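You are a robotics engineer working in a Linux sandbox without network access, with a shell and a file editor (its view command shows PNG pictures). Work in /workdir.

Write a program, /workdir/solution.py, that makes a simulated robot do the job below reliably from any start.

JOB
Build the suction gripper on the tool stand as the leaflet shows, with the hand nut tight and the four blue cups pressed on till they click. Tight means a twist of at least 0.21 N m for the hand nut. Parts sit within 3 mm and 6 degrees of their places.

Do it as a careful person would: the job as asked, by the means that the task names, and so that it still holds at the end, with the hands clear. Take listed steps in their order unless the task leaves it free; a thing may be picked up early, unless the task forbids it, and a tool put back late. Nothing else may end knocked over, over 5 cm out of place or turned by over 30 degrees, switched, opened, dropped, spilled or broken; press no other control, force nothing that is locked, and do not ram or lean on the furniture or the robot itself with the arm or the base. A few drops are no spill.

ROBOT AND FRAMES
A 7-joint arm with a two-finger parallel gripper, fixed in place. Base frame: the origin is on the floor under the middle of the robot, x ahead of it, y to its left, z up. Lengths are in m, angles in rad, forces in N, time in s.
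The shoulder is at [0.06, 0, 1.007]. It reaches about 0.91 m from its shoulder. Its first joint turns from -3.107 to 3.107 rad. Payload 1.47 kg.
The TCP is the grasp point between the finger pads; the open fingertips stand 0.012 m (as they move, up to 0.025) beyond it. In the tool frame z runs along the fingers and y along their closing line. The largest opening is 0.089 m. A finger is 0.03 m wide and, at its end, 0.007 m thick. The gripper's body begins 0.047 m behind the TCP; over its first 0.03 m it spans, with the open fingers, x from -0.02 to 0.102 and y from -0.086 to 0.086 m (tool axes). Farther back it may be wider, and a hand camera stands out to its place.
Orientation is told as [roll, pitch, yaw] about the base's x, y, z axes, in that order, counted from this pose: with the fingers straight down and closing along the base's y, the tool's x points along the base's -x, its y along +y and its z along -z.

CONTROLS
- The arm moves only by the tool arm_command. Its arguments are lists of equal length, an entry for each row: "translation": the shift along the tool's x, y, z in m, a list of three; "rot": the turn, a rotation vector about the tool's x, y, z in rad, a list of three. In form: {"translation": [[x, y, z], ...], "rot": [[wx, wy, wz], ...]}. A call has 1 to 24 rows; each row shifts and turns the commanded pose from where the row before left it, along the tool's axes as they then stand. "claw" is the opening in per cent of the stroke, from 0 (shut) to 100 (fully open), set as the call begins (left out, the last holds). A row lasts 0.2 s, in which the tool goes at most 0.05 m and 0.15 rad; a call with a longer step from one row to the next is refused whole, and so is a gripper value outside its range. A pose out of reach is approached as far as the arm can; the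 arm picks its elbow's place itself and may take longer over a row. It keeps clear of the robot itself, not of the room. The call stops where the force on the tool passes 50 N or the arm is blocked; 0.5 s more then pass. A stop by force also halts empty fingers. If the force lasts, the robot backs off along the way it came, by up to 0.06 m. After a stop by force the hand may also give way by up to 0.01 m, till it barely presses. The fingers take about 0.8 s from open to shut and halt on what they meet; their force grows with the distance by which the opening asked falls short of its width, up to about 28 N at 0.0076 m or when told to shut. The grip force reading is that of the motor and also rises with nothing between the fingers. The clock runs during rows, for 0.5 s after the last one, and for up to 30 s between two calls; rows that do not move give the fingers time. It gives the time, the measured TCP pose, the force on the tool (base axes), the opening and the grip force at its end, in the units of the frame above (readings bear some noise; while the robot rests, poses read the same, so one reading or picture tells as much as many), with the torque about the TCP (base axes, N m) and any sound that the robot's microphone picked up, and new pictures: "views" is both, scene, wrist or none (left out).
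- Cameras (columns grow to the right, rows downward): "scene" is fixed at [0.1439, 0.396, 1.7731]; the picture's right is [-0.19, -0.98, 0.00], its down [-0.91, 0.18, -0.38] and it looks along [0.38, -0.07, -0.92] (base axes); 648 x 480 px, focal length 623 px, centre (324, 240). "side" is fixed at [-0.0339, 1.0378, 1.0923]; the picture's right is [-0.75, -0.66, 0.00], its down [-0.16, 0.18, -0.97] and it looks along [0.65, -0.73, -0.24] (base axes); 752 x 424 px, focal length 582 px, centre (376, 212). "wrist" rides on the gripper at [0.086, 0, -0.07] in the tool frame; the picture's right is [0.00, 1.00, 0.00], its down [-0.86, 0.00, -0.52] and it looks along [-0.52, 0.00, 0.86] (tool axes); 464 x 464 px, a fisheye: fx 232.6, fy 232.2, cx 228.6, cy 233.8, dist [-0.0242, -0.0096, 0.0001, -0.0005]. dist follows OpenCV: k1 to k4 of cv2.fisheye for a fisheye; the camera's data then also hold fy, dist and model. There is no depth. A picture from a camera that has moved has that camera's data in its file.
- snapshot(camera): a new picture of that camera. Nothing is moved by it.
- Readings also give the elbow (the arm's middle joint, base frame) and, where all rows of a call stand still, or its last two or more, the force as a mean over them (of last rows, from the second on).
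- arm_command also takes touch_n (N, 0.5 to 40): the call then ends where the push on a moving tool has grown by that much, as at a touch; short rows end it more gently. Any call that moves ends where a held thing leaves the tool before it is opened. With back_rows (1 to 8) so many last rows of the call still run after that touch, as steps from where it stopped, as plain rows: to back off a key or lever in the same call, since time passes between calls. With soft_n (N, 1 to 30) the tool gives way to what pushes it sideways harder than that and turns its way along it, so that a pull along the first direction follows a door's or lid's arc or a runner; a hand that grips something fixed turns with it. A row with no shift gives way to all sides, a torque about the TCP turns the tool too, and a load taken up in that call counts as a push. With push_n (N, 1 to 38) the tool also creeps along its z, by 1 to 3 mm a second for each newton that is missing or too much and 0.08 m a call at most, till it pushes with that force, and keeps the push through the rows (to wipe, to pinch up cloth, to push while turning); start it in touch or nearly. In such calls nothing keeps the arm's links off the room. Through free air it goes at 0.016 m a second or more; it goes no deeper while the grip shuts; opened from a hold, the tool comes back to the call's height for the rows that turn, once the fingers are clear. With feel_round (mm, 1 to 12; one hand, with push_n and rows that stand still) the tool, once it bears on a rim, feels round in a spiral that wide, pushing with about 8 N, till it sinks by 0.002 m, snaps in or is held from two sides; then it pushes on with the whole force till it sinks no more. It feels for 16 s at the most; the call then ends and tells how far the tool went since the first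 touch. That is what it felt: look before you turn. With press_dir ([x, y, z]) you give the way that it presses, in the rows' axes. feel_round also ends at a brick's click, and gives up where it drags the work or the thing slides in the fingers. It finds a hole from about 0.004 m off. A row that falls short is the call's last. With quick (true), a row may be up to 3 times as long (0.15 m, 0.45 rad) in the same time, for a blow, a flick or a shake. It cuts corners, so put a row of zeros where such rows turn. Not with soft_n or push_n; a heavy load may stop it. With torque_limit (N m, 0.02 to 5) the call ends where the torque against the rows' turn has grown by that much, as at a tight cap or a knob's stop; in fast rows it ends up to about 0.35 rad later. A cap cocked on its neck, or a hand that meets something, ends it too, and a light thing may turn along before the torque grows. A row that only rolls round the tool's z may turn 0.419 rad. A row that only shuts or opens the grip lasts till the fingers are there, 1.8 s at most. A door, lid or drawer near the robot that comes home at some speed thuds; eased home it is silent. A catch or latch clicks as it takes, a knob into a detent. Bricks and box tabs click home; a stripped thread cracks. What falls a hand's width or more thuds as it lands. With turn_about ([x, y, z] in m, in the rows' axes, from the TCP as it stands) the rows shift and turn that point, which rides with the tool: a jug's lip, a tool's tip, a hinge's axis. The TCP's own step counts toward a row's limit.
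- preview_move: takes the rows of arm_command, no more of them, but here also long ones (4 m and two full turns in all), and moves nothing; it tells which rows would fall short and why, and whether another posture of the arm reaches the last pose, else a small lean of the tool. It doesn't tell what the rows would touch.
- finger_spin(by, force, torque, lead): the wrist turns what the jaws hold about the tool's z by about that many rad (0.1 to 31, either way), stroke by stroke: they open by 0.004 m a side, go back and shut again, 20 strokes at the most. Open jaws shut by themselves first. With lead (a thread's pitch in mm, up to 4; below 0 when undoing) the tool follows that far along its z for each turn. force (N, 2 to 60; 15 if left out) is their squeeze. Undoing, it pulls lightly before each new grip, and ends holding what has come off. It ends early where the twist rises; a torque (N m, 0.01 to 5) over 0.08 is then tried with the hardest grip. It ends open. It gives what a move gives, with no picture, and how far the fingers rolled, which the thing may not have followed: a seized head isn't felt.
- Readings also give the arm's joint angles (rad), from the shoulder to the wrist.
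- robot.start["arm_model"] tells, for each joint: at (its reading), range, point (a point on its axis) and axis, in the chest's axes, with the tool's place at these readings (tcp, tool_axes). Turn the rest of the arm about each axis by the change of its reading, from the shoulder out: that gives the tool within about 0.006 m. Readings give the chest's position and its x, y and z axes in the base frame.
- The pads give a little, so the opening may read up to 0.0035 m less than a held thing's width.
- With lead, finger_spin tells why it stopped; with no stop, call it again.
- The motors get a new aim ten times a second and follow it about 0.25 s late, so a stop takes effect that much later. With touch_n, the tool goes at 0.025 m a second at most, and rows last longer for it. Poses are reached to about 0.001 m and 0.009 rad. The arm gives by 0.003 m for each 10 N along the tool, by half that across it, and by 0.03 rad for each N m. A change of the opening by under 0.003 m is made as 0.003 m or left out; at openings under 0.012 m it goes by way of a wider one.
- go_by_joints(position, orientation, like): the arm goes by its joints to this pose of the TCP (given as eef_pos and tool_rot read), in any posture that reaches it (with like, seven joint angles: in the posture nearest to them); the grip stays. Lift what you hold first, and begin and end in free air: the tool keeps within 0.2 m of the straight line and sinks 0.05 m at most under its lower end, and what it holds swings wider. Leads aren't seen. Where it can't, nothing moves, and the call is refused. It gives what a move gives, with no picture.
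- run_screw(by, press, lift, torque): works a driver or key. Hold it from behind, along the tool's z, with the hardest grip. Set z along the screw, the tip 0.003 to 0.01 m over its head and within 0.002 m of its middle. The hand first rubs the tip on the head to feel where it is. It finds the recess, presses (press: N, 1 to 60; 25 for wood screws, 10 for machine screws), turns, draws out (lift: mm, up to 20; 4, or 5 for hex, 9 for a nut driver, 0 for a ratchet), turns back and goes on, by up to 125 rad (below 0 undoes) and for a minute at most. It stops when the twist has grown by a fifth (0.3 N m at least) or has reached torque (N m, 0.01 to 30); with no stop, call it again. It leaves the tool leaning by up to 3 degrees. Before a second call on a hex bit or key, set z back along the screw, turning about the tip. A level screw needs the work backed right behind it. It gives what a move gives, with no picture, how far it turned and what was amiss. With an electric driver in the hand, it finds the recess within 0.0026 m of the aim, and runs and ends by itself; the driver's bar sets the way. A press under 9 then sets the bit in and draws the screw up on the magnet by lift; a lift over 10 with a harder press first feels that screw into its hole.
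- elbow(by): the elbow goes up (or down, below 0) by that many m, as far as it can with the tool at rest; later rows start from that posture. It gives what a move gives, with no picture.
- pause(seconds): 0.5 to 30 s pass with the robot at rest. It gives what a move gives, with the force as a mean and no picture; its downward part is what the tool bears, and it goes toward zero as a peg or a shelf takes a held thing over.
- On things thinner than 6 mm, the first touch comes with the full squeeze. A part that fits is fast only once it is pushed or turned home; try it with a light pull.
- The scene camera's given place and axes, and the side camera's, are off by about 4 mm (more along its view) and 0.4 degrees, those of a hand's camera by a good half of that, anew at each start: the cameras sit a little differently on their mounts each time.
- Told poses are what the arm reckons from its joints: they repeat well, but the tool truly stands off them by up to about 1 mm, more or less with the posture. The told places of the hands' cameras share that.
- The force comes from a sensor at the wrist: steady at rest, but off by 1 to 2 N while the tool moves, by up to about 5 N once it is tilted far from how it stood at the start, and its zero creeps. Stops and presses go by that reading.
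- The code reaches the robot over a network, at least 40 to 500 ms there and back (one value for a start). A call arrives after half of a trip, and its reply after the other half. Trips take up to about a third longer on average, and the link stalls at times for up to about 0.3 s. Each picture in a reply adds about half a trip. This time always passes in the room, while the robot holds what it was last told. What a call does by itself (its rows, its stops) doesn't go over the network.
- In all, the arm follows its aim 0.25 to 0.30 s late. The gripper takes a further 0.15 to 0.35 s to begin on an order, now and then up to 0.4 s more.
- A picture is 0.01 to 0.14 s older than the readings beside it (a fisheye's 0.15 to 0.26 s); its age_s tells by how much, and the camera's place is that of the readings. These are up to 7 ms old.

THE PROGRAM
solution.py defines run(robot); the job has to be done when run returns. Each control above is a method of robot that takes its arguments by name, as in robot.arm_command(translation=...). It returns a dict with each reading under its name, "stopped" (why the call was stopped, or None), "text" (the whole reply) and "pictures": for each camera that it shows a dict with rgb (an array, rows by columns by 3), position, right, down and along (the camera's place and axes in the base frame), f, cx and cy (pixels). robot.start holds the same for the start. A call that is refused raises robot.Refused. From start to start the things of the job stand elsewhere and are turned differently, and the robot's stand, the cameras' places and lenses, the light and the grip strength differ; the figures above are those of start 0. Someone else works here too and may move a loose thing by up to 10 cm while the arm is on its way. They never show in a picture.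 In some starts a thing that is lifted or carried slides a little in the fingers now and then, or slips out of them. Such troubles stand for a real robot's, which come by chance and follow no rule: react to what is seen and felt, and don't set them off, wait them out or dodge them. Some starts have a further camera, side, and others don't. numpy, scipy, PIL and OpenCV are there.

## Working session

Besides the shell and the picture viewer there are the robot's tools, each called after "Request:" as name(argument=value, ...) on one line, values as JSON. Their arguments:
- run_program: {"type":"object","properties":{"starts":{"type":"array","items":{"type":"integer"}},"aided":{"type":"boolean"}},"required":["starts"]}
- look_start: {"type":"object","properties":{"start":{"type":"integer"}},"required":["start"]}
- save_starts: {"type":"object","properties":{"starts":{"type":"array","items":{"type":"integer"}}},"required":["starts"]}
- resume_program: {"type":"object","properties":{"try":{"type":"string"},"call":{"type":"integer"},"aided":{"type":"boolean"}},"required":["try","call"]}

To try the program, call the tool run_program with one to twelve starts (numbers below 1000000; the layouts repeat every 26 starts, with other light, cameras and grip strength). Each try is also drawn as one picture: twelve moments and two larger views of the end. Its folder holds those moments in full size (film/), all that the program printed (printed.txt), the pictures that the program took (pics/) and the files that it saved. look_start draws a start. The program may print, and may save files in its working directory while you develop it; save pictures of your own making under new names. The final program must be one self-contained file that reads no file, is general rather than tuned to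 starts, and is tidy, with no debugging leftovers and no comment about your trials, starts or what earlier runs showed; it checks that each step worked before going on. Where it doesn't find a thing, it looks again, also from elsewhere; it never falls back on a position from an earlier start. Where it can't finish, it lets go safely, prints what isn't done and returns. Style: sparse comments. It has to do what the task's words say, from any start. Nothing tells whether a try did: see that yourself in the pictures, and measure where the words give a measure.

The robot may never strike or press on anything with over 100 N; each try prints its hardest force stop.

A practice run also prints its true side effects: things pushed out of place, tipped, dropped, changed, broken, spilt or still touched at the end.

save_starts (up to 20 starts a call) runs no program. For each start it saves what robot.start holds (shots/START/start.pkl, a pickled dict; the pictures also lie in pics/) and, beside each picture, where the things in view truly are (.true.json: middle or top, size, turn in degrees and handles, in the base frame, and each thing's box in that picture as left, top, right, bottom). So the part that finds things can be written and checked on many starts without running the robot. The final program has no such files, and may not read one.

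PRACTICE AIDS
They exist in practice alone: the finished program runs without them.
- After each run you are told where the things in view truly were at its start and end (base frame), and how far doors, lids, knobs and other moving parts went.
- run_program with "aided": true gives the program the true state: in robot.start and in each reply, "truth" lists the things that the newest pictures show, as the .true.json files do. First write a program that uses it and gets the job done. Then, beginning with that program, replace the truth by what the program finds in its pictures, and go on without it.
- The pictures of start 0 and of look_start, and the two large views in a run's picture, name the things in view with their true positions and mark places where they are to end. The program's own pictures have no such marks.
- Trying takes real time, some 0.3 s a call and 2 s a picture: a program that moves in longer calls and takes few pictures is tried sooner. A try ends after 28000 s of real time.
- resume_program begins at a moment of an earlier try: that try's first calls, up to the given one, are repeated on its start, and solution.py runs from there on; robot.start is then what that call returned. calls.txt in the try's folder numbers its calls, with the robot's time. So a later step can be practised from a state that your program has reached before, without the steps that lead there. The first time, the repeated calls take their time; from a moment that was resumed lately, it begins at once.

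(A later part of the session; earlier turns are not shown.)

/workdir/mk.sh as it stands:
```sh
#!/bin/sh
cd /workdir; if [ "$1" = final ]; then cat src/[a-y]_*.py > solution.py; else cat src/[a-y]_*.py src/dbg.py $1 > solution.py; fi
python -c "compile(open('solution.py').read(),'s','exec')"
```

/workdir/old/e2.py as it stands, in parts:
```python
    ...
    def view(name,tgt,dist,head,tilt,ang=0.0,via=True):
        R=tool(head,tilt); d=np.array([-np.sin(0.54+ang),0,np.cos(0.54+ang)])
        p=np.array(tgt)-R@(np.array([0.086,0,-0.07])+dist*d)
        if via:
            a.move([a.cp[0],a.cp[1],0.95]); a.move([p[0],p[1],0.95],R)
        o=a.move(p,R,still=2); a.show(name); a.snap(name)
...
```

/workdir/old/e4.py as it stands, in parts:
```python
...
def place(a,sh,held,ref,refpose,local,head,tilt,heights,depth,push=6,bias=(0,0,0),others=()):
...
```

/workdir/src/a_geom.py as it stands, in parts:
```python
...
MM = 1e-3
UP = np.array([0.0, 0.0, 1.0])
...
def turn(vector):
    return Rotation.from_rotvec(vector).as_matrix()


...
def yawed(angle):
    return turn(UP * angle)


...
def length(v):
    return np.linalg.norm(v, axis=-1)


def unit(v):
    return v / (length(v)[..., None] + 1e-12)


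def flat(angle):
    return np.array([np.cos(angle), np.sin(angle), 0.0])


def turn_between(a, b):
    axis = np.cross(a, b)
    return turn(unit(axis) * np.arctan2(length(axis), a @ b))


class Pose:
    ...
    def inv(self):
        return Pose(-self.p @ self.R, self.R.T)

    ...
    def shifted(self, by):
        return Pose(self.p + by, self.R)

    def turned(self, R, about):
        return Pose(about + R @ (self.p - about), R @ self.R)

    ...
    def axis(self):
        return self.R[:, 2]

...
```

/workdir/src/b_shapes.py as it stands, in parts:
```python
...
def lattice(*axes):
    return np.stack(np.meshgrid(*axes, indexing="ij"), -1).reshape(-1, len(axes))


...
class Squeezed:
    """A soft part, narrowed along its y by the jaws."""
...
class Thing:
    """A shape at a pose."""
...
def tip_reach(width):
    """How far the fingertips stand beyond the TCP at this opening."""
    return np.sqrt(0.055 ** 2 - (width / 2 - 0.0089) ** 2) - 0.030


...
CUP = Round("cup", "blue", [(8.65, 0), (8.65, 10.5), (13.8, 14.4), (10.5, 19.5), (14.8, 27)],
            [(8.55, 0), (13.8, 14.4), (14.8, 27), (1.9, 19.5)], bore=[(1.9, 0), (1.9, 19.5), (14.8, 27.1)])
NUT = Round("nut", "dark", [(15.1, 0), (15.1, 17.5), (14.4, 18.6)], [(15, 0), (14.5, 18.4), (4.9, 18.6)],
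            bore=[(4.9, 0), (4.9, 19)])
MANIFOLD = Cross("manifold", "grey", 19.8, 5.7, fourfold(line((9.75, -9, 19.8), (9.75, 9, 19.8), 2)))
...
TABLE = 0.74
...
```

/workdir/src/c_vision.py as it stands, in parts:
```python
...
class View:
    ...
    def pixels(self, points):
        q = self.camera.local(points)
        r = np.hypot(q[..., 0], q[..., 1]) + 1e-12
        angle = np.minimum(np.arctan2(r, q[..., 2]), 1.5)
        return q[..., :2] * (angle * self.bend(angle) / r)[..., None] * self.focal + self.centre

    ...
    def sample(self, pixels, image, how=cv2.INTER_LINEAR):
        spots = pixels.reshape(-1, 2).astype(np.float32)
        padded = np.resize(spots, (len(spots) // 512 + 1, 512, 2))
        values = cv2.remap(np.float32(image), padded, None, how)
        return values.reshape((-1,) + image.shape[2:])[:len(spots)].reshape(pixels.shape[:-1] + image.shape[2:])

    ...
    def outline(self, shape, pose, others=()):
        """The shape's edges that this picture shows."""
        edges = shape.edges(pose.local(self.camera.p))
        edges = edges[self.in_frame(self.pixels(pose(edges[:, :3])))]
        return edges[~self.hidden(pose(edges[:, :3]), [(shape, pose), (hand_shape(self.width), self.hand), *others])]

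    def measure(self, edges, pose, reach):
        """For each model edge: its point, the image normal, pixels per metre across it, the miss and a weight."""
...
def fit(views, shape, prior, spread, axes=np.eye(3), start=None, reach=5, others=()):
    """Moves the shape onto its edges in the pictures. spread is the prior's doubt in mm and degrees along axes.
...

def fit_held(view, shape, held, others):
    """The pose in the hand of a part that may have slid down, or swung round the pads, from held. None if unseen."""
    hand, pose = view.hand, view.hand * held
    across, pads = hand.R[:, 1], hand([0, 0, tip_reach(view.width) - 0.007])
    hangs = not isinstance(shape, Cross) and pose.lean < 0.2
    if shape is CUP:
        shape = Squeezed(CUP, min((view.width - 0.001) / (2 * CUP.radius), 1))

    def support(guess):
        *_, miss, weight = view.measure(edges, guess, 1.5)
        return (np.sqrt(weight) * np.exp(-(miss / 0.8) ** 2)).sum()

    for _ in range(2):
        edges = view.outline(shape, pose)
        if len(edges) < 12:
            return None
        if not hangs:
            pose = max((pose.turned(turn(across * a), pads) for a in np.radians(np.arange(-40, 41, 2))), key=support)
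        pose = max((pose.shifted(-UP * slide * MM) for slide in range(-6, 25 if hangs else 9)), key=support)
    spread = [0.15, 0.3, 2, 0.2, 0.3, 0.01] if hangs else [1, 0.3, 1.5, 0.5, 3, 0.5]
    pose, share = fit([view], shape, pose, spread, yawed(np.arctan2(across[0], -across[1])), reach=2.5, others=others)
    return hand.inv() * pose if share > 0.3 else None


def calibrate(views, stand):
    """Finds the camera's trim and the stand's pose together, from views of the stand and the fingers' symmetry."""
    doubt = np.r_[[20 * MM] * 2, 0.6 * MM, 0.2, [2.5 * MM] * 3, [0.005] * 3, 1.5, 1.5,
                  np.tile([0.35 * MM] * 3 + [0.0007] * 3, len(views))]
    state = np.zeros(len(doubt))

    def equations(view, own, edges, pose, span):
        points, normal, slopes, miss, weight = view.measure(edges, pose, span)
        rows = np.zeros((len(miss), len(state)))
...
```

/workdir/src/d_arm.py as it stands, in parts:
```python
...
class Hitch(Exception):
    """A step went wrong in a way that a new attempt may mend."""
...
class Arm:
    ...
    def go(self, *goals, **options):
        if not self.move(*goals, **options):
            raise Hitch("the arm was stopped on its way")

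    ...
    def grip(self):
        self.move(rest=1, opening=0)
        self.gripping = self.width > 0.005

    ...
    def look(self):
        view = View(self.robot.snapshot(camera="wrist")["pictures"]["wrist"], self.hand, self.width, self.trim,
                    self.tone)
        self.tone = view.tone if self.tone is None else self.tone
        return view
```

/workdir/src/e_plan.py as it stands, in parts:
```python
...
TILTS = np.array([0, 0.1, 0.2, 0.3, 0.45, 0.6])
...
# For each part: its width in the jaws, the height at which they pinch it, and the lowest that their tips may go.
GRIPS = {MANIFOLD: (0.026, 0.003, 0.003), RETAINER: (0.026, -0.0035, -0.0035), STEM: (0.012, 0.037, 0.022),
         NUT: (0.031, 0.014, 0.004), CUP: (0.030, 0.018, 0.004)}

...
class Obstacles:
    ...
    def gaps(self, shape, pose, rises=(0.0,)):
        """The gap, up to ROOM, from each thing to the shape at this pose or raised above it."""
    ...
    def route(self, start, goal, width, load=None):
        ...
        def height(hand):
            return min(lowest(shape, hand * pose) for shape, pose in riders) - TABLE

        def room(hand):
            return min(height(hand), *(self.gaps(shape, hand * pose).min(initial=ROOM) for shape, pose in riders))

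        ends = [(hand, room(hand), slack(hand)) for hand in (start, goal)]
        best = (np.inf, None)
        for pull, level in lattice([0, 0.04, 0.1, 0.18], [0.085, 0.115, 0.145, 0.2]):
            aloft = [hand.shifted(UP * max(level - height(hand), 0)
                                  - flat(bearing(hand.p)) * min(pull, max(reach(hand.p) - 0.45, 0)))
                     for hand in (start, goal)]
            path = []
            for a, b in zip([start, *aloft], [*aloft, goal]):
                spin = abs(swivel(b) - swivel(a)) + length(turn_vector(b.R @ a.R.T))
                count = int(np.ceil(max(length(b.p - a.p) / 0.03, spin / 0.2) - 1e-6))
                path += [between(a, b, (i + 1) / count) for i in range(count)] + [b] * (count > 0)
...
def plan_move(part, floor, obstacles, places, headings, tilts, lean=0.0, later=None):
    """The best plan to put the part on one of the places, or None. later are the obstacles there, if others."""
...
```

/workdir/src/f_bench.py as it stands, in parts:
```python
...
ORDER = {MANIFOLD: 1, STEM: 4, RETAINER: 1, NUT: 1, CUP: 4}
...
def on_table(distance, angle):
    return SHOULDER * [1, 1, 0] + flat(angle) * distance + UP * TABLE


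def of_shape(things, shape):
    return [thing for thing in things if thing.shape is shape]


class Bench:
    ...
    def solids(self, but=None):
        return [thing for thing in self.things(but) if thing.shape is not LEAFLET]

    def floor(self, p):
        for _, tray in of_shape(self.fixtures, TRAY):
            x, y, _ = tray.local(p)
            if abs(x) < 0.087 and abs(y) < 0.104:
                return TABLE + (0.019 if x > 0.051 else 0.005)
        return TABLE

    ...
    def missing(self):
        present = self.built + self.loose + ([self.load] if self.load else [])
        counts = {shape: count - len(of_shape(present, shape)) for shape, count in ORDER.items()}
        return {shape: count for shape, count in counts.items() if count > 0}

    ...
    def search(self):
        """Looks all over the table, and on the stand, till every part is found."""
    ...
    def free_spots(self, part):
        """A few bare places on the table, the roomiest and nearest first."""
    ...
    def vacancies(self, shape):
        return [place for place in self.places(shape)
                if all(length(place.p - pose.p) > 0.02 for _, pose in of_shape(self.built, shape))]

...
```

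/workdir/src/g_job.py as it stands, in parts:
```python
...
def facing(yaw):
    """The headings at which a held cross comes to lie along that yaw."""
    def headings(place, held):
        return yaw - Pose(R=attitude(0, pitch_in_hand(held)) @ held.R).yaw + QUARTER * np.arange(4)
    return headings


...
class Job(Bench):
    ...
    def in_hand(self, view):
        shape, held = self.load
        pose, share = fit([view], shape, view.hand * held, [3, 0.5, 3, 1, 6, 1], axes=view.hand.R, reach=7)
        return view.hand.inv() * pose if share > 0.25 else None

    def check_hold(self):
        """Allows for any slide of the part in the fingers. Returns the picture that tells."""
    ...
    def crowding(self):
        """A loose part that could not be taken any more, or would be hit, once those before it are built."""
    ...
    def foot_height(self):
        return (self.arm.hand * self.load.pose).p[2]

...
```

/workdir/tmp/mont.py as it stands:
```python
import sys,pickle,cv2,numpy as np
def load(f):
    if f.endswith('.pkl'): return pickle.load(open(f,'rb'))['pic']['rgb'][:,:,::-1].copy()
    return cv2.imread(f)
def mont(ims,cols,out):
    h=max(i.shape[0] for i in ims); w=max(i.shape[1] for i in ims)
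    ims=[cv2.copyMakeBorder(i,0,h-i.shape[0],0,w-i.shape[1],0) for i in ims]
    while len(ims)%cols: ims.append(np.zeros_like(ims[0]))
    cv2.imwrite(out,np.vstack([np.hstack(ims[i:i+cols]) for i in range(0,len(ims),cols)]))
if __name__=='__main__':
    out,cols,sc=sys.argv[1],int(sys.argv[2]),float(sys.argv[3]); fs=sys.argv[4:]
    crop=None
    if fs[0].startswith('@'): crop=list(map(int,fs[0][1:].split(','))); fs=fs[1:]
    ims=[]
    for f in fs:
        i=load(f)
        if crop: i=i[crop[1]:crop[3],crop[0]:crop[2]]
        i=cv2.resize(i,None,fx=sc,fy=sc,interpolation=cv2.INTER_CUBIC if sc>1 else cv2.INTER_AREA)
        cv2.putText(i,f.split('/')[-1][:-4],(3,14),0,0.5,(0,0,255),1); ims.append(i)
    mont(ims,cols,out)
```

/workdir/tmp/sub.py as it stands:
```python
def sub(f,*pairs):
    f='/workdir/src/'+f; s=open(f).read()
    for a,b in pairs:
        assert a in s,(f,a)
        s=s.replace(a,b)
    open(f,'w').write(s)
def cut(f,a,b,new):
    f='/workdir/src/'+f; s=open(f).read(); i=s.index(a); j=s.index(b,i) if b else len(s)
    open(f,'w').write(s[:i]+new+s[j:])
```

```bash
cd /workdir && cat src/f_bench.py src/dbg.py
```

```text
# ---------------------------------------------------------------- knowing the bench

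ORDER = {MANIFOLD: 1, STEM: 4, RETAINER: 1, NUT: 1, CUP: 4}
LOOK_OPENING = 0.03
OVERVIEW = [(0.61, 0.8), (0.61, 0.27), (0.61, -0.27), (0.61, -0.8), (0.42, -0.55), (0.42, 0.1), (0.42, 0.75)]


def on_table(distance, angle):
    return SHOULDER * [1, 1, 0] + flat(angle) * distance + UP * TABLE


def of_shape(things, shape):
    return [thing for thing in things if thing.shape is shape]


class Bench:
    """Keeps track of where everything is, and gets the hand about."""

    def __init__(self, robot):
        self.arm = Arm(robot)
        self.fixtures, self.built, self.loose = [], [], []
        self.stand = self.load = None
        self.overviews = []

    def things(self, but=None):
        return [thing for thing in self.fixtures + self.built + self.loose if thing is not but]

    def solids(self, but=None):
        return [thing for thing in self.things(but) if thing.shape is not LEAFLET]

    def floor(self, p):
        for _, tray in of_shape(self.fixtures, TRAY):
            x, y, _ = tray.local(p)
            if abs(x) < 0.087 and abs(y) < 0.104:
                return TABLE + (0.019 if x > 0.051 else 0.005)
        return TABLE

    def in_the_open(self, p):
        behind = [pose.local(p) for _, pose in of_shape(self.fixtures, LEAFLET)]
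        return (0.15 < reach(p) < 0.95 and abs(bearing(p)) < 1.25
                and not any(x > 0.005 and abs(y) < 0.225 for x, y, _ in behind))

    def travel(self, goal, opening=None):
        arm = self.arm
        path = Obstacles(self.things()).route(arm.hand, goal, max(arm.width, opening or 0), self.load)
        arm.go(*path, rest=1, opening=opening)

    def vantage(self, point, height, side=0.0):
        """A free pose from which the camera, at that height and that far to the left, sees the point."""
        out = bearing(point)
        tilt = np.clip((reach(point) - 0.3) * 2.2, 0, LENS_PITCH)
        lens = point * [1, 1, 0] + UP * (TABLE + height) + flat(out + QUARTER) * side
        lens += flat(out) * (lens[2] - point[2]) * np.tan(LENS_PITCH - tilt - 0.24)
        obstacles = Obstacles(self.things())
        for _ in range(12):
            hand = eyeing(lens, 0, out, tilt)
            if slack(hand) > 0.01 and (obstacles.gaps(hand_shape(LOOK_OPENING), hand) > 0.015).all():
                break
            lens += UP * 0.01 + flat(out) * 0.02 * np.sign(0.5 - reach(lens))
        return hand

    def look_from(self, hand):
        self.travel(hand, LOOK_OPENING)
        return self.arm.look()

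    def stereo(self, point, height):
        hands = [self.vantage(point, height, side) for side in (-0.085, 0.085)]
        return [self.look_from(hand) for hand in sorted(hands, key=lambda hand: length(hand.p - self.arm.hand.p))]

    def overview(self, turned=0.0):
        return [self.look_from(self.vantage(on_table(distance, angle + turned), 0.38)) for distance, angle in OVERVIEW]

    def get_bearings(self):
        """Finds the fixtures and the parts, and trims the camera on the stand."""
        arm, views = self.arm, []
        arm.by_joints(self.vantage(on_table(*OVERVIEW[0]), 0.38))
        for turned in (0.0, 0.25, -0.25):
            views += self.overview(turned)
            leaflet = find_leaflet(views)
            self.fixtures = [Thing(LEAFLET, leaflet)] if leaflet else []
            stands = spot(views, STAND, self.fixtures, self.floor, self.in_the_open)
            if stands and leaflet:
                break
        if not stands:
            raise Hitch("the tool stand is not to be seen")
        self.stand = Thing(STAND, stands[0][1])
        self.fixtures.append(self.stand)
        top, out = self.stand.pose.p + UP * 0.04, bearing(self.stand.pose.p)
        close = [self.look_from(eyeing(top, 0.22, out + swing, tilt))
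                 for swing, tilt in ((1.3, 0), (0, LENS_PITCH), (-1.3, 0))]
        arm.trim, self.stand.pose = calibrate(close, self.stand.pose)
        for view in views + close:
            view.retrim(arm.trim)
        self.overviews = views
        self.fixtures += [Thing(TRAY, pose) for _, pose in spot(views, TRAY, self.fixtures, self.floor,
                                                                self.in_the_open, least=0.55)]
        self.recognise(views + close)

    def missing(self):
        present = self.built + self.loose + ([self.load] if self.load else [])
        counts = {shape: count - len(of_shape(present, shape)) for shape, count in ORDER.items()}
        return {shape: count for shape, count in counts.items() if count > 0}

    def recognise(self, views, heights=(0.0,), wanted=None):
        """Adds those of the missing parts that the pictures show."""
        for shape in (RETAINER, MANIFOLD, STEM, CUP, NUT):
            if shape in self.missing():
                levels = (*heights, POST_TOP) if shape is RETAINER else heights
                for _, pose in spot(views, shape, self.things(), self.floor, wanted or self.in_the_open,
                                    self.missing()[shape], levels):
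                    self.loose.append(Thing(shape, pose))
                    if shape is RETAINER and abs(pose.p[2] - TABLE - POST_TOP) < MM and not of_shape(self.fixtures, POST):
                        self.fixtures.append(Thing(POST, pose.shifted(-UP * POST_TOP)))

    def search(self):
        """Looks all over the table, and on the stand, till every part is found."""
        for turned in (0.0, 0.25, -0.25):
            if not self.missing():
                return
            views = self.overview(turned)
            self.review(views)
            if self.missing():
                views = self.stereo(self.stand.middle, 0.28)
                for level in (0.0, 0.025, 0.05, 0.075, 0.1):
                    self.recognise(views, level + np.arange(0, 0.025, 0.005) * (level > 0) ,
                                   lambda p: length((p - self.stand.middle)[:2]) < 0.1)

    def review(self, views):
        """Forgets the loose parts that have left their places and seeks them anew. Returns whether any had."""
        gone = [part for part in self.loose if has_left(views, part, self.things(but=part))]
        self.loose = [part for part in self.loose if part not in gone]
        if len(views) > 1:
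            self.recognise(views)
        return bool(gone)

    def measure(self, part, views, levels):
        """Fits the part's pose. Returns whether it stands squarely on one of the levels."""
        shape, others = part.shape, self.solids(but=part)
        pose, share = fit(views, shape, part.pose, [4, 4, 3, 6, 6, 6], reach=6, others=others)
        if share < 0.2:
            return False
        part.pose = pose
        level = min(levels, key=lambda height: abs(height - pose.p[2]))
        if pose.lean > 0.07 or abs(pose.p[2] - level) > 0.0022:
            return False
        square = pose.turned(turn_between(pose.axis, UP), part.middle)
        square.p[2] = level
        part.pose, _ = fit(views, shape, square, [2, 2, 0.01, 0.01, 0.01, 3], reach=2, others=others)
        return True

    def examine(self, part):
        """Takes a close look at the part and its neighbours. Returns whether it was where it was thought to be."""
        views = self.stereo(part.middle, 0.22 if part.middle[2] < TABLE + 0.04 else 0.28)
        self.review(views)
        for near in self.loose:
            if length(near.middle - part.middle) < 0.07 + near.shape.radius + part.shape.radius:
                self.measure(near, views, [self.floor(near.middle), TABLE + POST_TOP])
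        return part in self.loose

    def free_spots(self, part):
        """A few bare places on the table, the roomiest and nearest first."""
        spots = np.array([on_table(*place) for place in lattice([0.43, 0.47, 0.51], np.arange(-0.9, 0.91, 0.06))])
        taken = np.vstack([thing.cloud for thing in self.things(but=part)])[:, :2]
        room = np.array([length(taken - place[:2]).min() for place in spots]) - part.shape.radius
        around = spots[:, None] + 0.04 * np.array([flat(a) for a in np.arange(0, 6.2, 0.8)])
        bare = np.max([view.sample(view.pixels(around), view.colours["bare"]).mean(1) for view in self.overviews], 0)
        merit = np.minimum(room, 0.09) - 0.05 * length(spots - part.middle) - 0.2 * np.abs(length(
            (spots - SHOULDER)[:, :2]) - 0.48) - 0.1 * (bare < 0.7) - 0.1 * (length(spots - self.stand.pose.p) < 0.17)
        return [spots[i] for i in np.argsort(-merit)[:4] if room[i] > 0.025]

    def places(self, shape):
        """The poses in which parts of this shape belong."""
        stand = self.stand.pose
        manifold = next((pose for _, pose in of_shape(self.built, MANIFOLD)), stand.shifted(UP * SEAT))
        stems = [manifold * Pose(flat(k * QUARTER) * HOLE_CIRCLE + UP * (MANIFOLD.height - SPIGOT)) for k in range(4)]
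        if shape is CUP and len(of_shape(self.built, STEM)) == 4:
            stems = [pose for _, pose in of_shape(self.built, STEM)]
        return {MANIFOLD: [stand.shifted(UP * SEAT)], STEM: stems,
                RETAINER: [manifold.shifted(UP * (MANIFOLD.height + COLLAR))],
                NUT: [stand.shifted(UP * (SEAT + MANIFOLD.height + COLLAR + RETAINER.height))],
                CUP: [stem.shifted(UP * (STEM.height - SOCKET)) for stem in stems]}[shape]

    def vacancies(self, shape):
        return [place for place in self.places(shape)
                if all(length(place.p - pose.p) > 0.02 for _, pose in of_shape(self.built, shape))]

    def inspect(self, newest=None):
        """Measures what is built. A part that is not in its place counts as loose again."""
        views = self.stereo(self.stand.middle, 0.28)
        self.stand.pose, _ = fit(views, STAND, self.stand.pose, [1, 1, 0.01, 0.01, 0.01, 0.01], reach=2,
                                 others=self.built)
        for part in list(self.built):
            place = min(self.places(part.shape), key=lambda pose: length(pose.p - part.pose.p))
            before = part.pose
            square = self.measure(part, views, [place.p[2]])
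            if part is not newest and not has_left(views, part, self.things(but=part)):
                part.pose = part.pose if square else before
            elif not square or length(part.pose.p - place.p) > 0.003:
                self.built.remove(part)
                self.loose.append(part)
        self.review(views)


import pickle,builtins,time,sys,traceback
_log=open('log.txt','w')
def log(*a): builtins.print(*a,file=_log,flush=True)
np.set_printoptions(precision=1,suppress=True,linewidth=200)
G={}
def ps(q): return f'{(q.p-UP*TABLE*(q.p[2]>.5))*1e3} y{np.degrees(q.yaw):.1f} a{np.degrees(q.axis[:2])}' if q else 'None'
class Tap:
    def __init__(s,r): s.r=r; s.last=r.start; s.calls=0; s.truth=None
    def __getattr__(s,k):
        v=getattr(s.r,k)
        if k in('start','Refused'): return v
        def f(**kw):
            o=v(**kw)
            if k!='preview_move': s.calls+=1
            if 'eef_pos' in o:
                s.last=o
                extra={a:b for a,b in o.items() if a in('heard','fingers rolled','the tool went since the first touch')}
                opts=' '.join(f'{a}={b:.3g}' for a,b in kw.items() if a not in('translation','rot','press_dir','position','orientation','like'))
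                log(f'  {"+" if extra or o["stopped"] or "touch_n" in kw else "."}{s.calls} {k[:3]} n{len(kw.get("rot",[]))} {opts or ""} p{(np.array(o["eef_pos"])-UP*TABLE)*1e3} F{o["contact_force"]} T{o["torque"][2]} w{o["width"]*1e3:.1f}',extra or '',('STOP '+o['stopped'][:140]) if o['stopped'] else '')
            for cam,pic in o.get('pictures',{}).items():
                s.truth=o.get('truth')
                pickle.dump(dict(pic=pic,cam=cam,truth=o.get('truth'),last={a:b for a,b in s.last.items() if a not in('pictures','truth')}),open(f'v{s.calls:03d}.pkl','wb'))
            return o
        return f
def tru(shape,pose):
    ts=[t for t in (G['tap'].truth or []) if shape.name in t['name']]
    if not ts: return ''
    t=min(ts,key=lambda t:length(t['centre']-pose(shape.middle)))
    return f"| err {(pose(shape.middle)-t['centre'])*1e3} tilt {t['tilt']}"+(f" yaw {t['yaw']}" if isinstance(shape,Cross) else '')
_fit=fit
def fit(views,shape,prior,*a,**k):
    pose,share=_fit(views,shape,prior,*a,**k)
    log(f'  fit@{G["tap"].calls} {sys._getframe(1).f_code.co_name} {shape.name} {ps(pose)} d{(pose(shape.middle)-prior(shape.middle))*1e3} s{share:.2f}',tru(shape,pose))
    return pose,share
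_spot=spot
def spot(views,shape,*a,**k):
    r=_spot(views,shape,*a,**k); log('  spot',shape.name,[f'{s:.2f} {ps(p)}' for s,p in r]); return r
_left=has_left
def has_left(views,thing,others):
    r=_left(views,thing,others)
    if r: log('  LEFT',thing.shape.name,ps(thing.pose),tru(*thing))
    return r
_plan=plan_move
def plan_move(part,*a,**k):
    t=time.time(); p=_plan(part,*a,**k)
    log('  plan',part.shape.name,f'{time.time()-t:.1f}s',p and f'cost {p.cost:.2f} swivel {swivel(p.grasp):.2f} tilt {np.arcsin(p.grasp.R[2,0]):.2f} -> {(p.place-UP*TABLE)*1e3} swivel {wrap(p.heading-bearing(p.place)):.2f} lean {p.lean:.2f}')
    return p
def _wrap(cls,name):
    f=getattr(cls,name)
    def g(self,*a,**k):
        log(f'[{G["tap"].calls}] {name}',*[x.name if hasattr(x,'name') else f'{x.shape.name} {ps(x.pose)}' if isinstance(x,Thing) else '' for x in a],f't={G["tap"].last["time"]}')
        try: return f(self,*a,**k)
        except Hitch as e:
            if not hasattr(e,'seen'): log('HITCH',e); e.seen=1
            raise
        finally:
            if name in('step',): pickle.dump(dict(trim=self.arm.trim,tone=self.arm.tone,tight=self.tight,**{n:[(t.shape.name,t.pose.p,t.pose.R) for t in getattr(self,n)] for n in('fixtures','built','loose')}),open(f's{G["tap"].calls:03d}.pkl','wb'))
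    setattr(cls,name,g)
for n in 'get_bearings examine inspect take set_down move_aside mount tighten recover step overview'.split(): _wrap(Job,n)
_run=run
def run(robot):
    G['tap']=Tap(robot); t=time.time()
    try: _run(G['tap'])
    except Exception: log(traceback.format_exc()); raise
    log('END',G['tap'].calls,'calls',round(time.time()-t),'s')
MOST_HITCHES=4
```

```bash
cd /workdir && cat src/g_job.py; cat tmp/dev.py tmp/sub.py tmp/h1.py
```

```text
# ---------------------------------------------------------------- the job

# Over the table: what each part has to get past on its way down, and the lowest height at which it can catch.
WAY_IN = {MANIFOLD: (0.077, 0.050), STEM: (0.055, 0.052), RETAINER: (0.099, 0.073), NUT: (0.077, 0.072),
          CUP: (0.099, 0.097)}
FEELERS = np.array([(0, 0), (0, 0), (1, 0), (0, 1), (-1, 0), (0, -1), (1, 1), (-1, 1), (-1, -1), (1, -1), (2, 0),
                    (0, 2), (-2, 0), (0, -2)]) * MM
THREAD_PITCH, TIGHT_TWIST = 1.5, 0.34
MOST_HITCHES = 12


def any_heading(place, held):
    return bearing(place) + SWIVELS


def facing(yaw):
    """The headings at which a held cross comes to lie along that yaw."""
    def headings(place, held):
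        return yaw - Pose(R=attitude(0, pitch_in_hand(held)) @ held.R).yaw + QUARTER * np.arange(4)
    return headings


def foot_outward(place, held):
    """The heading that comes nearest to pointing a lying part's foot away from the robot."""
    return bearing(place) + np.array([0.0])


class Job(Bench):
    def __init__(self, robot):
        super().__init__(robot)
        self.tight = False
        self.as_gripped = None

    # -------- taking and putting

    def in_hand(self, view):
        shape, held = self.load
        pose, share = fit([view], shape, view.hand * held, [3, 0.5, 3, 1, 6, 1], axes=view.hand.R, reach=7)
        return view.hand.inv() * pose if share > 0.25 else None

    def check_hold(self):
        """Allows for any slide of the part in the fingers. Returns the picture that tells."""
        view = self.arm.look()
        seen, held = self.in_hand(view), self.load.pose
        if seen and self.as_gripped:
            now = seen * self.as_gripped.inv() * held
            if length(now.p - held.p) > 0.0012 or length(now.axis - held.axis) > 0.035:
                self.load.pose, self.as_gripped = now, seen
        return view

    def sight(self, part):
        """Puts the part's place right by a new picture from where the hand is."""
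        view = self.arm.look()
        if self.review([view]):
            raise Hitch("a part has been moved")
        pose, share = fit([view], *part, [2, 2, 0.01, 0.01, 0.01, 2], others=self.solids(but=part))
        if share > 0.25:
            part.pose = pose

    def take(self, plan):
        arm, part = self.arm, plan.part
        shape, grasp = part.shape, part.pose.inv() * plan.grasp
        rise = max(0.03, TABLE + 0.072 - fingertips(plan.grasp, opening_for(shape)))
        self.travel(plan.grasp.shifted(UP * rise), opening_for(shape))
        self.sight(part)
        arm.settle((part.pose * grasp).shifted(UP * rise))
        if arm.lower(rise - 0.002, 0.008, 6):
            raise Hitch(f"the hand met something on its way to the {shape.name}")
        arm.settle(part.pose * grasp)
        self.sight(part)
        held = arm.hand.inv() * part.pose
        pinch = np.array([0, 0, tip_reach(GRIPS[shape][0]) - 0.01])
        if isinstance(shape, Cross):
            along = max((held.R @ flat(k * QUARTER) for k in range(4)), key=lambda v: v @ (held.p - pinch))
            held = held.turned(turn_between(along, unit(along * [1, 0, 1])), held.p)
        held = held.turned(turn_between(held.axis, unit(held.axis * [1, 0, 1])), held(shape.middle))
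        held.p[1] = 0
        arm.grip()
        if not 0.6 < arm.width / GRIPS[shape][0] < 1.12:
            self.loose.remove(part)
            raise Hitch(f"the fingers did not close on the {shape.name}")
        self.loose.remove(part)
        self.load = Thing(shape, held)
        self.as_gripped = self.in_hand(arm.look())
        arm.shift(UP * 0.015, step=0.005)
        arm.shift(UP * 0.02, step=0.02)

    def let_go(self, into):
        """Opens the fingers and draws the hand up. The part joins that list."""
        shape, held = self.load
        part = Thing(shape, self.arm.hand * held)
        self.load = None
        into.append(part)
        self.arm.open(opening_for(shape))
        self.arm.shift(UP * 0.04, step=0.015)
        return part

    def set_down(self, plan):
        arm, shape = self.arm, self.load.shape
        self.travel(placing(*self.load, plan.place + UP * 0.03, plan.heading, plan.lean))
        self.check_hold()
        goal = placing(*self.load, plan.place, plan.heading, plan.lean)
        bottom = goal.p[2] + max(TABLE + 0.001 - fingertips(goal, arm.width), -0.003)
        arm.go(Pose([*goal.p[:2], bottom + 0.012], goal.R), step=0.01)
        arm.settle(Pose([*goal.p[:2], bottom + 0.012], goal.R))
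        arm.lower(0.012, 0.001, 2.5)
        self.let_go(self.loose)

    # -------- clearing the way

    def blocker(self, plan):
        """The loose part that is most in the way of the plan."""
        obstacles = Obstacles([part for part in self.loose if part is not plan.part])
        shape, held = plan.part.shape, plan.grasp.inv() * plan.part.pose
        hands = plan.grasp, placing(shape, held, plan.place, plan.heading, plan.lean)
        gaps = np.min([obstacles.gaps(hand_shape(opening_for(shape)), hand) for hand in hands], axis=0)
        return obstacles.things[gaps.argmin()]

    def plan_aside(self, part, things):
        """A plan to stand the part on a free spot or, failing that, to lay it there ready to be stood up."""
        obstacles, spots, floor = Obstacles(things), self.free_spots(part), self.floor(part.middle)
        tilts = TILTS if part.pose.lean < 0.7 else np.r_[TILTS, STEEP_TILTS]
        plan = plan_move(part, floor, obstacles, spots, any_heading, tilts)
        if plan or part.pose.lean < 0.7:
            return plan
        lean = min(part.pose.lean, 1.68)
        return (plan_move(part, floor, obstacles, spots, lambda place, held: [bearing(place)], tilts, lean)
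                or plan_move(part, floor, obstacles, spots, lambda place, held: bearing(place) + np.array([-1.8, 1.8]),
                             TILTS, -lean))

    def move_aside(self, part, depth=0):
        plan = self.plan_aside(part, self.things(but=part))
        if plan:
            self.take(plan)
            self.set_down(plan)
            return
        plan = self.plan_aside(part, self.fixtures + self.built)
        if not plan or depth > 2:
            raise Hitch(f"there is no way to take the {part.shape.name}")
        other = self.blocker(plan)
        if self.examine(other):
            self.move_aside(other, depth + 1)

    def crowding(self):
        """A loose part that could not be taken any more, or would be hit, once those before it are built."""
        coming = []
        for shape in ORDER:
            coming += [Thing(shape, place) for place in self.vacancies(shape)]
            for part in of_shape(self.loose, shape):
                if shape is not MANIFOLD and length((part.middle - self.stand.middle)[:2]) < 0.13:
                    obstacles = Obstacles(self.fixtures + self.built + coming)
                    cost = min(obstacles.cost(hand, opening_for(shape))
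                               for hand in grasps(part, self.floor(part.middle), TILTS[:4]))
                    if cost > 5 or Obstacles(coming).gaps(*part, np.arange(0, 0.1, 0.015)).min(initial=ROOM) < 0.008:
                        return part
        return None

    # -------- building

    def plan_mount(self, part, things):
        shape, places = part.shape, self.vacancies(part.shape)
        if part.pose.lean > 0.01:
            return None
        headings = facing(places[0].yaw) if isinstance(shape, Cross) else any_heading
        return plan_move(part, self.floor(part.middle), Obstacles(things), [place.p for place in places], headings,
                         TILTS[:1] if shape is NUT else TILTS)

    def advance(self, shape):
        """Does the next thing that it takes to mount a part of this shape."""
        crowding = self.crowding()
        part = crowding or min(of_shape(self.loose, shape), key=lambda p: length(p.middle - self.stand.middle))
        if not self.examine(part):
            return
        plan = None if crowding else self.plan_mount(part, self.things(but=part))
        if plan:
            self.take(plan)
            self.mount(plan)
            return
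        plan = None if crowding else self.plan_mount(part, self.fixtures + self.built)
        if plan:
            part = self.blocker(plan)
            if not self.examine(part):
                return
        self.move_aside(part)

    def line_up(self, plan, height):
        """Brings the held part over its place, its foot at that height. Returns the hand's pose with it home."""
        arm, shape = self.arm, self.load.shape
        rise = UP * (TABLE + height - plan.place[2])
        arm.settle(placing(*self.load, plan.place + rise, plan.heading), self.load.pose.p)
        view = self.check_hold()
        group = Group([self.stand] + self.built)
        drift, share = fit([view], group, Pose(), [1.5, 1.5, 0.01, 0.01, 0.01, 0.01], reach=3,
                           others=[(shape, arm.hand * self.load.pose)])
        goal = placing(*self.load, plan.place + drift.p * (share > 0.25), plan.heading)
        arm.settle(goal.shifted(rise), self.load.pose.p)
        return goal

    def foot_height(self):
        return (self.arm.hand * self.load.pose).p[2]

    def slide_home(self, plan):
        """Lowers the part onto its seat, feeling round about wherever it catches."""
        arm, (top, catch) = self.arm, WAY_IN[self.load.shape]
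        goal = self.line_up(plan, top + 0.01)
        if self.load.shape is MANIFOLD and not arm.lower(top - catch + 0.004, 0.003, 3):
            goal = self.line_up(plan, catch + 0.006)
        for offset in FEELERS:
            arm.settle(Pose([*(goal.p[:2] + offset), arm.hand.p[2]], goal.R), self.load.pose.p)
            arm.lower(self.foot_height() - plan.place[2] + 0.001, 0.0015, 3)
            if self.foot_height() < TABLE + catch - 0.002:
                if self.foot_height() > plan.place[2] + 0.002:
                    arm.lower(self.foot_height() - plan.place[2], 0.001, 7)
                return
            arm.shift(UP * 0.003, step=0.003)
        raise Hitch(f"the {self.load.shape.name} does not go on")

    def press_on(self, plan):
        """Presses the cup onto its stem till it clicks."""
        arm, top = self.arm, WAY_IN[CUP][0]
        for _ in range(3):
            self.line_up(plan, top + 0.02)
            arm.lower(0.024, 0.0015, 3)
            arm.move(rest=3, push_n=20, feel_round=4, press_dir=(-UP @ arm.hand.R).tolist())
            if arm.reply.get("heard") and self.foot_height() < plan.place[2] + 0.003:
                return
            arm.shift(UP * (TABLE + top + 0.02 - self.foot_height()), step=0.004)
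        raise Hitch("the cup does not click on")

    def screw_on(self, plan):
        """Sets the nut on the stud and spins it down. Returns it, as a built part."""
        arm, top = self.arm, WAY_IN[NUT][0]
        goal = self.line_up(plan, top + 0.008)
        if not arm.lower(0.016, 0.001, 3):
            raise Hitch("the nut does not meet the stud")
        start, rolled = arm.hand.p[2], 0.0
        nut = Thing(NUT, Pose(plan.place))
        self.load, arm.gripping = None, False
        self.built.append(nut)
        for _ in range(9):
            reply = arm.read(arm.robot.finger_spin(by=9.0, force=15, torque=0.3, lead=THREAD_PITCH))
            rolled += abs(reply.get("fingers rolled", 0))
            height = max(start - rolled * THREAD_PITCH * MM / (2 * np.pi), goal.p[2] + 0.001)
            self.turn_to(Pose([*goal.p[:2], height], goal.R))
            if reply["stopped"]:
                break
        arm.shift(UP * 0.045, step=0.015)
        return nut

    def turn_to(self, goal):
        arm = self.arm
        arm.go(*(between(arm.hand, goal, share) for share in np.linspace(0.1, 1, 10)), rest=1)
        arm.settle(goal)

    def tighten(self):
        """Twists the seated nut with the hardest grip till the wrist feels it tight."""
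        arm, nut = self.arm, of_shape(self.built, NUT)[0]
        width, pinch, _ = GRIPS[NUT]
        centre = self.places(NUT)[0].p + UP * (pinch + 0.001 + tip_reach(width) - 0.01)
        goal = Pose(centre, attitude(bearing(centre) + 0.6, 0))
        self.travel(goal.shifted(UP * 0.04), opening_for(NUT) + 0.004)
        pose, share = fit([arm.look()], *nut, [1.5, 1.5, 0.01, 0.01, 0.01, 0.01], others=self.solids(but=nut))
        goal.p[:2] = (pose if share > 0.25 else nut.pose).p[:2]
        arm.settle(goal.shifted(UP * 0.04))
        if arm.lower(0.04, 0.005, 5):
            raise Hitch("the hand met something on its way to the nut")
        for _ in range(4):
            arm.settle(goal)
            zero, twists = arm.twist, []
            arm.grip()
            while arm.gripping and len(twists) < 14 and not self.tight:
                arm.move(arm.hand.turned(yawed(-0.08), arm.hand.p), swing=0.04)
                twists.append(arm.twist - zero)
                self.tight = len(twists) > 2 and np.mean(twists[-3:]) > TIGHT_TWIST
            arm.open(opening_for(NUT) + 0.004)
            if self.tight:
                break
            self.turn_to(goal)
        arm.shift(UP * 0.045, step=0.015)
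        if not self.tight:
            raise Hitch("the nut does not get tight")

    def mount(self, plan):
        shape = self.load.shape
        self.travel(placing(*self.load, [*plan.place[:2], TABLE + WAY_IN[shape][0] + 0.02], plan.heading))
        if shape is NUT:
            part = self.screw_on(plan)
        else:
            (self.press_on if shape is CUP else self.slide_home)(plan)
            part = self.let_go(self.built)
        self.inspect(part)

    def recover(self):
        """Gets the hand up and empty after a hitch."""
        arm = self.arm
        if self.load and arm.width < 0.005:
            self.load = None
        if not self.load:
            arm.open(max(arm.width + 0.008 * arm.gripping, LOOK_OPENING))
        rise = TABLE + (0.14 if self.load else 0.125) - fingertips(arm.hand, arm.width)
        if rise > 0:
            arm.move(arm.hand.shifted(UP * min(rise, 0.08)), step=0.01)
        if self.load:
            part = Thing(self.load.shape, arm.hand * self.load.pose)
            place = self.free_spots(part)[0]
            lean = 0.0 if abs(pitch_in_hand(self.load.pose)) < 0.65 else QUARTER
            self.set_down(Plan(0, part, arm.hand, place, bearing(place), lean))
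        if self.stand:
            self.inspect()

    def step(self):
        """Does the next thing. Returns False once all is done."""
        due = next((shape for shape in ORDER if self.vacancies(shape)), None) if self.stand else None
        if not self.stand:
            self.get_bearings()
        elif due in (CUP, None) and not self.tight:
            self.tighten()
        elif due is None:
            return False
        else:
            self.search()
            if not of_shape(self.loose, due):
                raise Hitch(f"no {due.name} is to be found")
            self.advance(due)
        return True

    def undone(self):
        left = [f"{count - len(of_shape(self.built, shape))} x {shape.name}" for shape, count in ORDER.items()
                if len(of_shape(self.built, shape)) < count]
        return left + ["tightening the nut"] * (not self.tight)


def run(robot):
    job = Job(robot)
    hitches, pending = 0, False
    for _ in range(70):
        try:
            if pending:
                job.recover()
            pending = False
            if not job.step():
                break
        except (Hitch, robot.Refused) as hitch:
            print(f"Hitch: {hitch}")
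            hitches, pending = hitches + 1, True
            if hitches > MOST_HITCHES:
                break
    try:
        job.travel(job.vantage(on_table(0.5, bearing(job.arm.hand.p)), 0.38))
    except (Hitch, robot.Refused):
        pass
    print("Not done: " + ", ".join(job.undone()) if job.undone() else "The gripper is built.")
import sys,pickle,glob,time
sys.path.insert(0,'/workdir/tmp')
exec(''.join(open(f).read() for f in sorted(glob.glob('/workdir/src/[a-y]_*.py'))))
from mont import mont
np.set_printoptions(precision=3,suppress=True,linewidth=200)
def L(f): return pickle.load(open(f,'rb'))
def overlay(view,items,size=600,pad=10):
    us=[view.pixels(p(view.outline(s,p,[o for o in items if o[1] is not p])[:,:3])) for s,p in items]; u=np.vstack(us); lo=u.min(0)-pad; sc=size/(u.max(0)+pad-lo).max()
    im=cv2.warpAffine(view.rgb,np.array([[sc,0,-lo[0]*sc],[0,sc,-lo[1]*sc]]),(size,size),flags=cv2.INTER_CUBIC).clip(0,255).astype(np.uint8)[:,:,::-1].copy()
    for u,c in zip(us,[(0,255,0),(255,255,0),(255,0,255)]*9):
        for q in (u-lo)*sc: cv2.circle(im,tuple(q.round().astype(int)),1,c,-1)
    return im
SH={'manifold':MANIFOLD,'retainer':RETAINER,'stem':STEM,'cup':CUP,'nut':NUT}
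def tthings(ts):
    out=[]
    for t in ts:
        sh=SH.get(t['name'].split()[-1])
        if sh: out.append((sh,Pose([*t['centre'][:2],t['foot_top_z'][0]],yawed(np.radians(t['yaw']))),t))
    return out
def V(f,trim=None,tone=None):
    d=L(f); r=d['last']; hand=Pose(r['eef_pos'],Rotation.from_euler('xyz',r['tool_rot']).as_matrix()@FINGERS_DOWN)
    v=View(d['pic'],hand,r['width'],np.zeros(8) if trim is None else trim,tone); v.truth=d['truth']; return v
def bgr(v): return v.rgb.clip(0,255).astype(np.uint8)[:,:,::-1].copy()
def classes(v):
    c=v.colours; im=np.zeros_like(v.rgb)+60
    for n,col in (('grey',(200,200,200)),('dark',(0,200,0)),('brass',(0,220,255)),('red',(0,0,255)),('blue',(255,80,0))): im+=c[n][...,None]*(np.array(col)-im)
    im[~v.clear]*=.4
    return im.astype(np.uint8)
def ps(q): return f'{(q.p*1e3).round(1)} yaw {np.degrees(q.yaw):.1f} lean {np.degrees(q.lean):.1f}'
def sub(f,*pairs):
    f='/workdir/src/'+f; s=open(f).read()
    for a,b in pairs:
        assert a in s,(f,a)
        s=s.replace(a,b)
    open(f,'w').write(s)
def cut(f,a,b,new):
    f='/workdir/src/'+f; s=open(f).read(); i=s.index(a); j=s.index(b,i) if b else len(s)
    open(f,'w').write(s[:i]+new+s[j:])
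from dev import *
d='/workdir/runs/015_start0'
st=L(d+'/s021.pkl'); tone=st['tone']
stand=[Pose(p,R) for n,p,R in st['fixtures'] if n=='stand'][0]; stand.p[2]=TABLE
for fr in ((17,19,21),(3,5,7,13,15,17,19,21)):
    trim,p=calibrate([V(f'{d}/v{n:03d}.pkl',None,tone) for n in fr],stand); print(trim*1e3*[1,1,1,1,1,1,1e-3,1e-3],ps(p))
ims=[]
for sh,a,b in ((STEM,34,38),(CUP,62,66),(MANIFOLD,85,90),(MANIFOLD,85,94),(STEM,115,120),(STEM,225,231),(STEM,251,257),(STEM,521,526)):
    try: va,vb=[V(f'{d}/v{n:03d}.pkl',trim,tone) for n in (a,b)]
    except FileNotFoundError: print('no',a,b); continue
    def tr(v): return min((t for s,p,t in tthings(v.truth) if s is sh),key=lambda t:length(t['centre']-v.hand.p))
    t=tr(va); R=yawed(heading_of(va.hand))
    held=va.hand.inv()*Pose(np.array(t['centre'])+[-.0008,0,0]-sh.middle,R); held.p[1]=0
    for v in (va,vb):
        t0=time.time(); h=fit_held(v,sh,held,[]); t=tr(v)
        if h is None: print(sh.name,'None'); continue
        p=v.hand*h; print(sh.name,'d',(h.p-held.p)*1e3,'lean',round(np.degrees(p.lean),1),t['tilt'],'err',(p(sh.middle)-t['centre'])*1e3,round(time.time()-t0,2))
        if sh is CUP: ims.append(overlay(v,[(Squeezed(CUP,(v.width-.001)/.0296),p)],400))
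mont(ims,4,'a.png')
```

```bash
cd /workdir && cat > tmp/e1.py <<'EOF'
from sub import *
cut('c_vision.py','def fit_held','def calibrate','''def fit_held(view, shape, held, others):
    """The pose in the hand of a part that may have slid down, or swung round the pads, from held. None if unseen."""
    hand, pose = view.hand, view.hand * held
    across, pads = hand.R[:, 1], hand([0, 0, tip_reach(view.width) - 0.007])
    if shape is CUP:
        shape = Squeezed(CUP, min((view.width - 0.001) / (2 * CUP.radius), 1))
    if isinstance(shape, Cross) or pose.lean > 0.2:
        starts = [pose.turned(turn(across * a), pads) for a in np.radians([0, -9, 9, -18, 18, -30, 30])]
        fits = [fit([view], shape, start, [3, 0.5, 3, 1, 6, 1], hand.R, reach=7, others=others) for start in starts]
        pose, share = max(fits, key=lambda result: result[1] + 0.05 * (result is fits[0]))
    else:
        def support(guess):
            *_, miss, weight = view.measure(edges, guess, 1.5)
            return (np.sqrt(weight) * np.exp(-(miss / 0.8) ** 2)).sum()

        for _ in range(2):
            edges = view.outline(shape, pose)
            if len(edges) < 12:
                return None
            pose = max((pose.shifted(-UP * slide * MM) for slide in range(-14, 25)), key=support)
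        level = yawed(np.arctan2(across[0], -across[1]))
        pose, share = fit([view], shape, pose, [0.15, 0.3, 2, 0.2, 0.3, 0.01], level, reach=2.5, others=others)
    return hand.inv() * pose if share > 0.28 else None


''')
EOF
cd tmp && python3 e1.py && python3 h1.py
```

```text
[-0.234 -0.554  0.072 -0.647  0.755 -4.063 -0.958 -0.412] [589.4 350.1 740. ] yaw -0.0 lean 0.0
[-0.518 -1.071  0.191 -3.803  1.318 -5.201 -0.926 -0.267] [589.5 350.1 740.2] yaw -0.0 lean 0.0
stem d [-0.006  0.021 -0.002] lean 0.0 1 err [-0.922  0.191  0.002] 0.08
stem d [-1.13   0.217 12.995] lean 0.3 1 err [-1.352 -0.233  0.352] 0.08
cup d [ 0.039 -0.135 -0.41 ] lean 0.0 0 err [-0.754  0.026  0.41 ] 0.09
cup d [ 0.063  0.371 -0.533] lean 0.3 0 err [0.012 0.13  0.135] 0.09
manifold d [0.113 0.105 1.833] lean 0.3 0 err [-0.025 -0.812 -1.776] 0.44
manifold d [-0.885  0.376  3.279] lean 3.5 4 err [-0.359 -0.533 -0.792] 0.42
manifold d [0.113 0.105 1.833] lean 0.3 0 err [-0.025 -0.812 -1.776] 0.43
manifold d [-0.553  0.234  3.222] lean 0.6 1 err [-1.028 -0.058 -0.443] 0.43
stem d [ 0.044  0.177 -0.616] lean 0.0 0 err [-0.801 -0.045  0.617] 0.08
stem d [ 0.054 -0.077 -0.806] lean 0.2 0 err [-0.375 -0.092  0.407] 0.08
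no 225 231
stem d [-0.076  0.078  0.082] lean 0.1 0 err [-0.704 -0.305 -0.095] 0.07
stem d [-0.27  -0.059  1.496] lean 0.4 0 err [-0.825  0.078 -0.922] 0.07
stem d [-0.01  -0.224 -0.787] lean 0.0 1 err [-0.827  0.015  0.787] 0.07
stem d [-0.017  0.059 -1.036] lean 0.3 1 err [-0.398  0.04   1.536] 0.07
```

```bash
cd /workdir && cat > tmp/e2.py <<'EOF'
from sub import *
sub('e_plan.py',
 ('STEM: (0.012, 0.037, 0.022),\n         NUT: (0.031, 0.014, 0.004), CUP: (0.030, 0.018, 0.004)}','STEM: (0.012, 0.033, 0.022),\n         NUT: (0.031, 0.013, 0.003), CUP: (0.030, 0.015, 0.004)}'),
 ('''        for pull, level in lattice([0, 0.04, 0.1, 0.18], [0.085, 0.115, 0.145, 0.2]):''',
  '''        levels = [0.03, 0.055] * bool(load) + [0.085, 0.115, 0.145, 0.2]
        for pull, level in lattice([0, 0.04, 0.1, 0.18], levels):'''))
sub('f_bench.py',
 ('arm.go(*path, rest=1, opening=opening)','arm.go(*path, step=0.016 if self.load else 0.035, rest=1, opening=opening)'),
 ('abs(pose.p[2] - level) > 0.0022','abs(pose.p[2] - level) > 0.003'),
 ('level + np.arange(0, 0.025, 0.005) * (level > 0) ,','level + np.arange(0, 0.025, 0.005) * (level > 0),'))
cut('f_bench.py','    def free_spots','    def places','''    def free_spots(self, part):
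        """A few bare places on the table, the roomiest and nearest first."""
        polar = lattice(np.arange(0.4, 0.57, 0.04), np.arange(-0.9, 0.91, 0.06))
        spots = np.array([on_table(*place) for place in polar])
        taken = np.vstack([thing.cloud for thing in self.things(but=part)])[:, :2]
        room = np.array([length(taken - place[:2]).min() for place in spots]) - part.shape.radius
        merit = (np.minimum(room, 0.08) - 0.1 * length(spots - part.middle) - 0.15 * np.abs(polar[:, 0] - 0.48)
                 - 0.1 * (length(spots - self.stand.pose.p) < 0.17))
        for radius, worth in ((0.04, 0.1), (0.12, 0.04)):
            around = spots[:, None] + radius * np.array([flat(a) for a in np.arange(0, 6.2, 0.4)])
            bare = np.max([view.sample(view.pixels(around), view.colours["bare"]) for view in self.overviews], 0)
            merit -= worth * (bare.mean(1) < 0.8)
        return [spots[i] for i in np.argsort(-merit)[:6] if room[i] > 0.025]

''')
cut('g_job.py','def foot_outward','class Job','')
cut('g_job.py','    def in_hand','    def sight','''    def check_hold(self):
        """Allows for any slide of the part in the fingers. Returns the picture that tells."""
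        view, held = self.arm.look(), self.load.pose
        seen = fit_held(view, self.load.shape, self.last_seen or held, self.solids())
        if seen:
            now = seen * self.last_seen.inv() * held if self.last_seen else held
            if not self.last_seen or length(now.p - held.p) > 0.0012 or length(now.axis - held.axis) > 0.035:
                self.load.pose, self.last_seen = now, seen
        return view

''')
sub('g_job.py',
 ('        self.as_gripped = None\n','        self.last_seen = None\n        self.lost = {}\n'),
 ('''        held = held.turned(turn_between(held.axis, unit(held.axis * [1, 0, 1])), held(shape.middle))
''','''        held = held.turned(turn_between(held.axis, unit(held.axis * [1, 0, 1])), held(shape.middle))
        if isinstance(shape, Round):
            held.R = turn([0, np.arctan2(held.axis[0], held.axis[2]), 0])
'''),
 ('''        self.loose.remove(part)
            raise Hitch(f"the fingers did not close on the {shape.name}")
        self.loose.remove(part)
        self.load = Thing(shape, held)
        self.as_gripped = self.in_hand(arm.look())
'''.replace('        self.loose.remove(part)\n            raise','            self.loose.remove(part)\n            raise',1),
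 '''            raise Hitch(f"the fingers did not close on the {shape.name}")
        self.load, self.last_seen = Thing(shape, held), None
        self.check_hold()
'''),
 ('''        arm.grip()
        if not 0.6''','''        arm.grip()
        self.loose.remove(part)
        if not 0.6'''),
 ('''            if self.foot_height() < TABLE + catch - 0.002:
''','''            if self.foot_height() > plan.place[2] + 0.002:
                self.check_hold()
            if self.foot_height() < TABLE + catch - 0.002:
'''),
 ('''            self.search()
            if not of_shape''','''            if self.missing() != self.lost or not of_shape(self.loose, due):
                self.search()
                self.lost = self.missing()
            if not of_shape'''))
cut('g_job.py','    def crowding','    # -------- building','''    def crowding(self):
        """A loose part that would be hit, or be hard to take, once those before it are built."""
        earlier = []
        for shape in ORDER:
            alike = [Thing(shape, place) for place in self.vacancies(shape)]
            for i, part in enumerate(self.queue(shape)):
                if shape is MANIFOLD or length((part.middle - self.stand.middle)[:2]) > 0.14:
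                    continue
                things = self.fixtures + self.built + earlier
                coming = Obstacles(earlier + alike * (i > 0))
                plan = self.plan_mount(part, things + alike * (i > 0), things)
                if not plan or plan.cost > 5 or (coming.gaps(*part, np.arange(0, 0.1, 0.015)) < 0.008).any():
                    return part
            earlier += alike
        return None

''')
cut('g_job.py','    def plan_mount','    def advance','''    def queue(self, shape):
        return sorted(of_shape(self.loose, shape), key=lambda part: length(part.middle - self.stand.middle))

    def plan_mount(self, part, things, later=None):
        shape, places = part.shape, self.vacancies(part.shape)
        if part.pose.lean > 0.01:
            return None
        headings = facing(places[0].yaw) if isinstance(shape, Cross) else any_heading
        return plan_move(part, self.floor(part.middle), Obstacles(things), [place.p for place in places], headings,
                         TILTS[:1] if shape is NUT else TILTS, later=Obstacles(later or things))

''')
sub('g_job.py',('part = crowding or min(of_shape(self.loose, shape), key=lambda p: length(p.middle - self.stand.middle))','part = crowding or self.queue(shape)[0]'))
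EOF
cd tmp && python3 e2.py && cd .. && grep -n "def take" -A34 src/g_job.py | tail -16; ./mk.sh
```

```text
71-        held.p[1] = 0
72-        arm.grip()
73-        self.loose.remove(part)
74-        if not 0.6 < arm.width / GRIPS[shape][0] < 1.12:
75-            raise Hitch(f"the fingers did not close on the {shape.name}")
76-        self.load, self.last_seen = Thing(shape, held), None
77-        self.check_hold()
78-        arm.shift(UP * 0.015, step=0.005)
79-        arm.shift(UP * 0.02, step=0.02)
80-
81-    def let_go(self, into):
82-        """Opens the fingers and draws the hand up. The part joins that list."""
83-        shape, held = self.load
84-        part = Thing(shape, self.arm.hand * held)
85-        self.load = None
86-        into.append(part)
```

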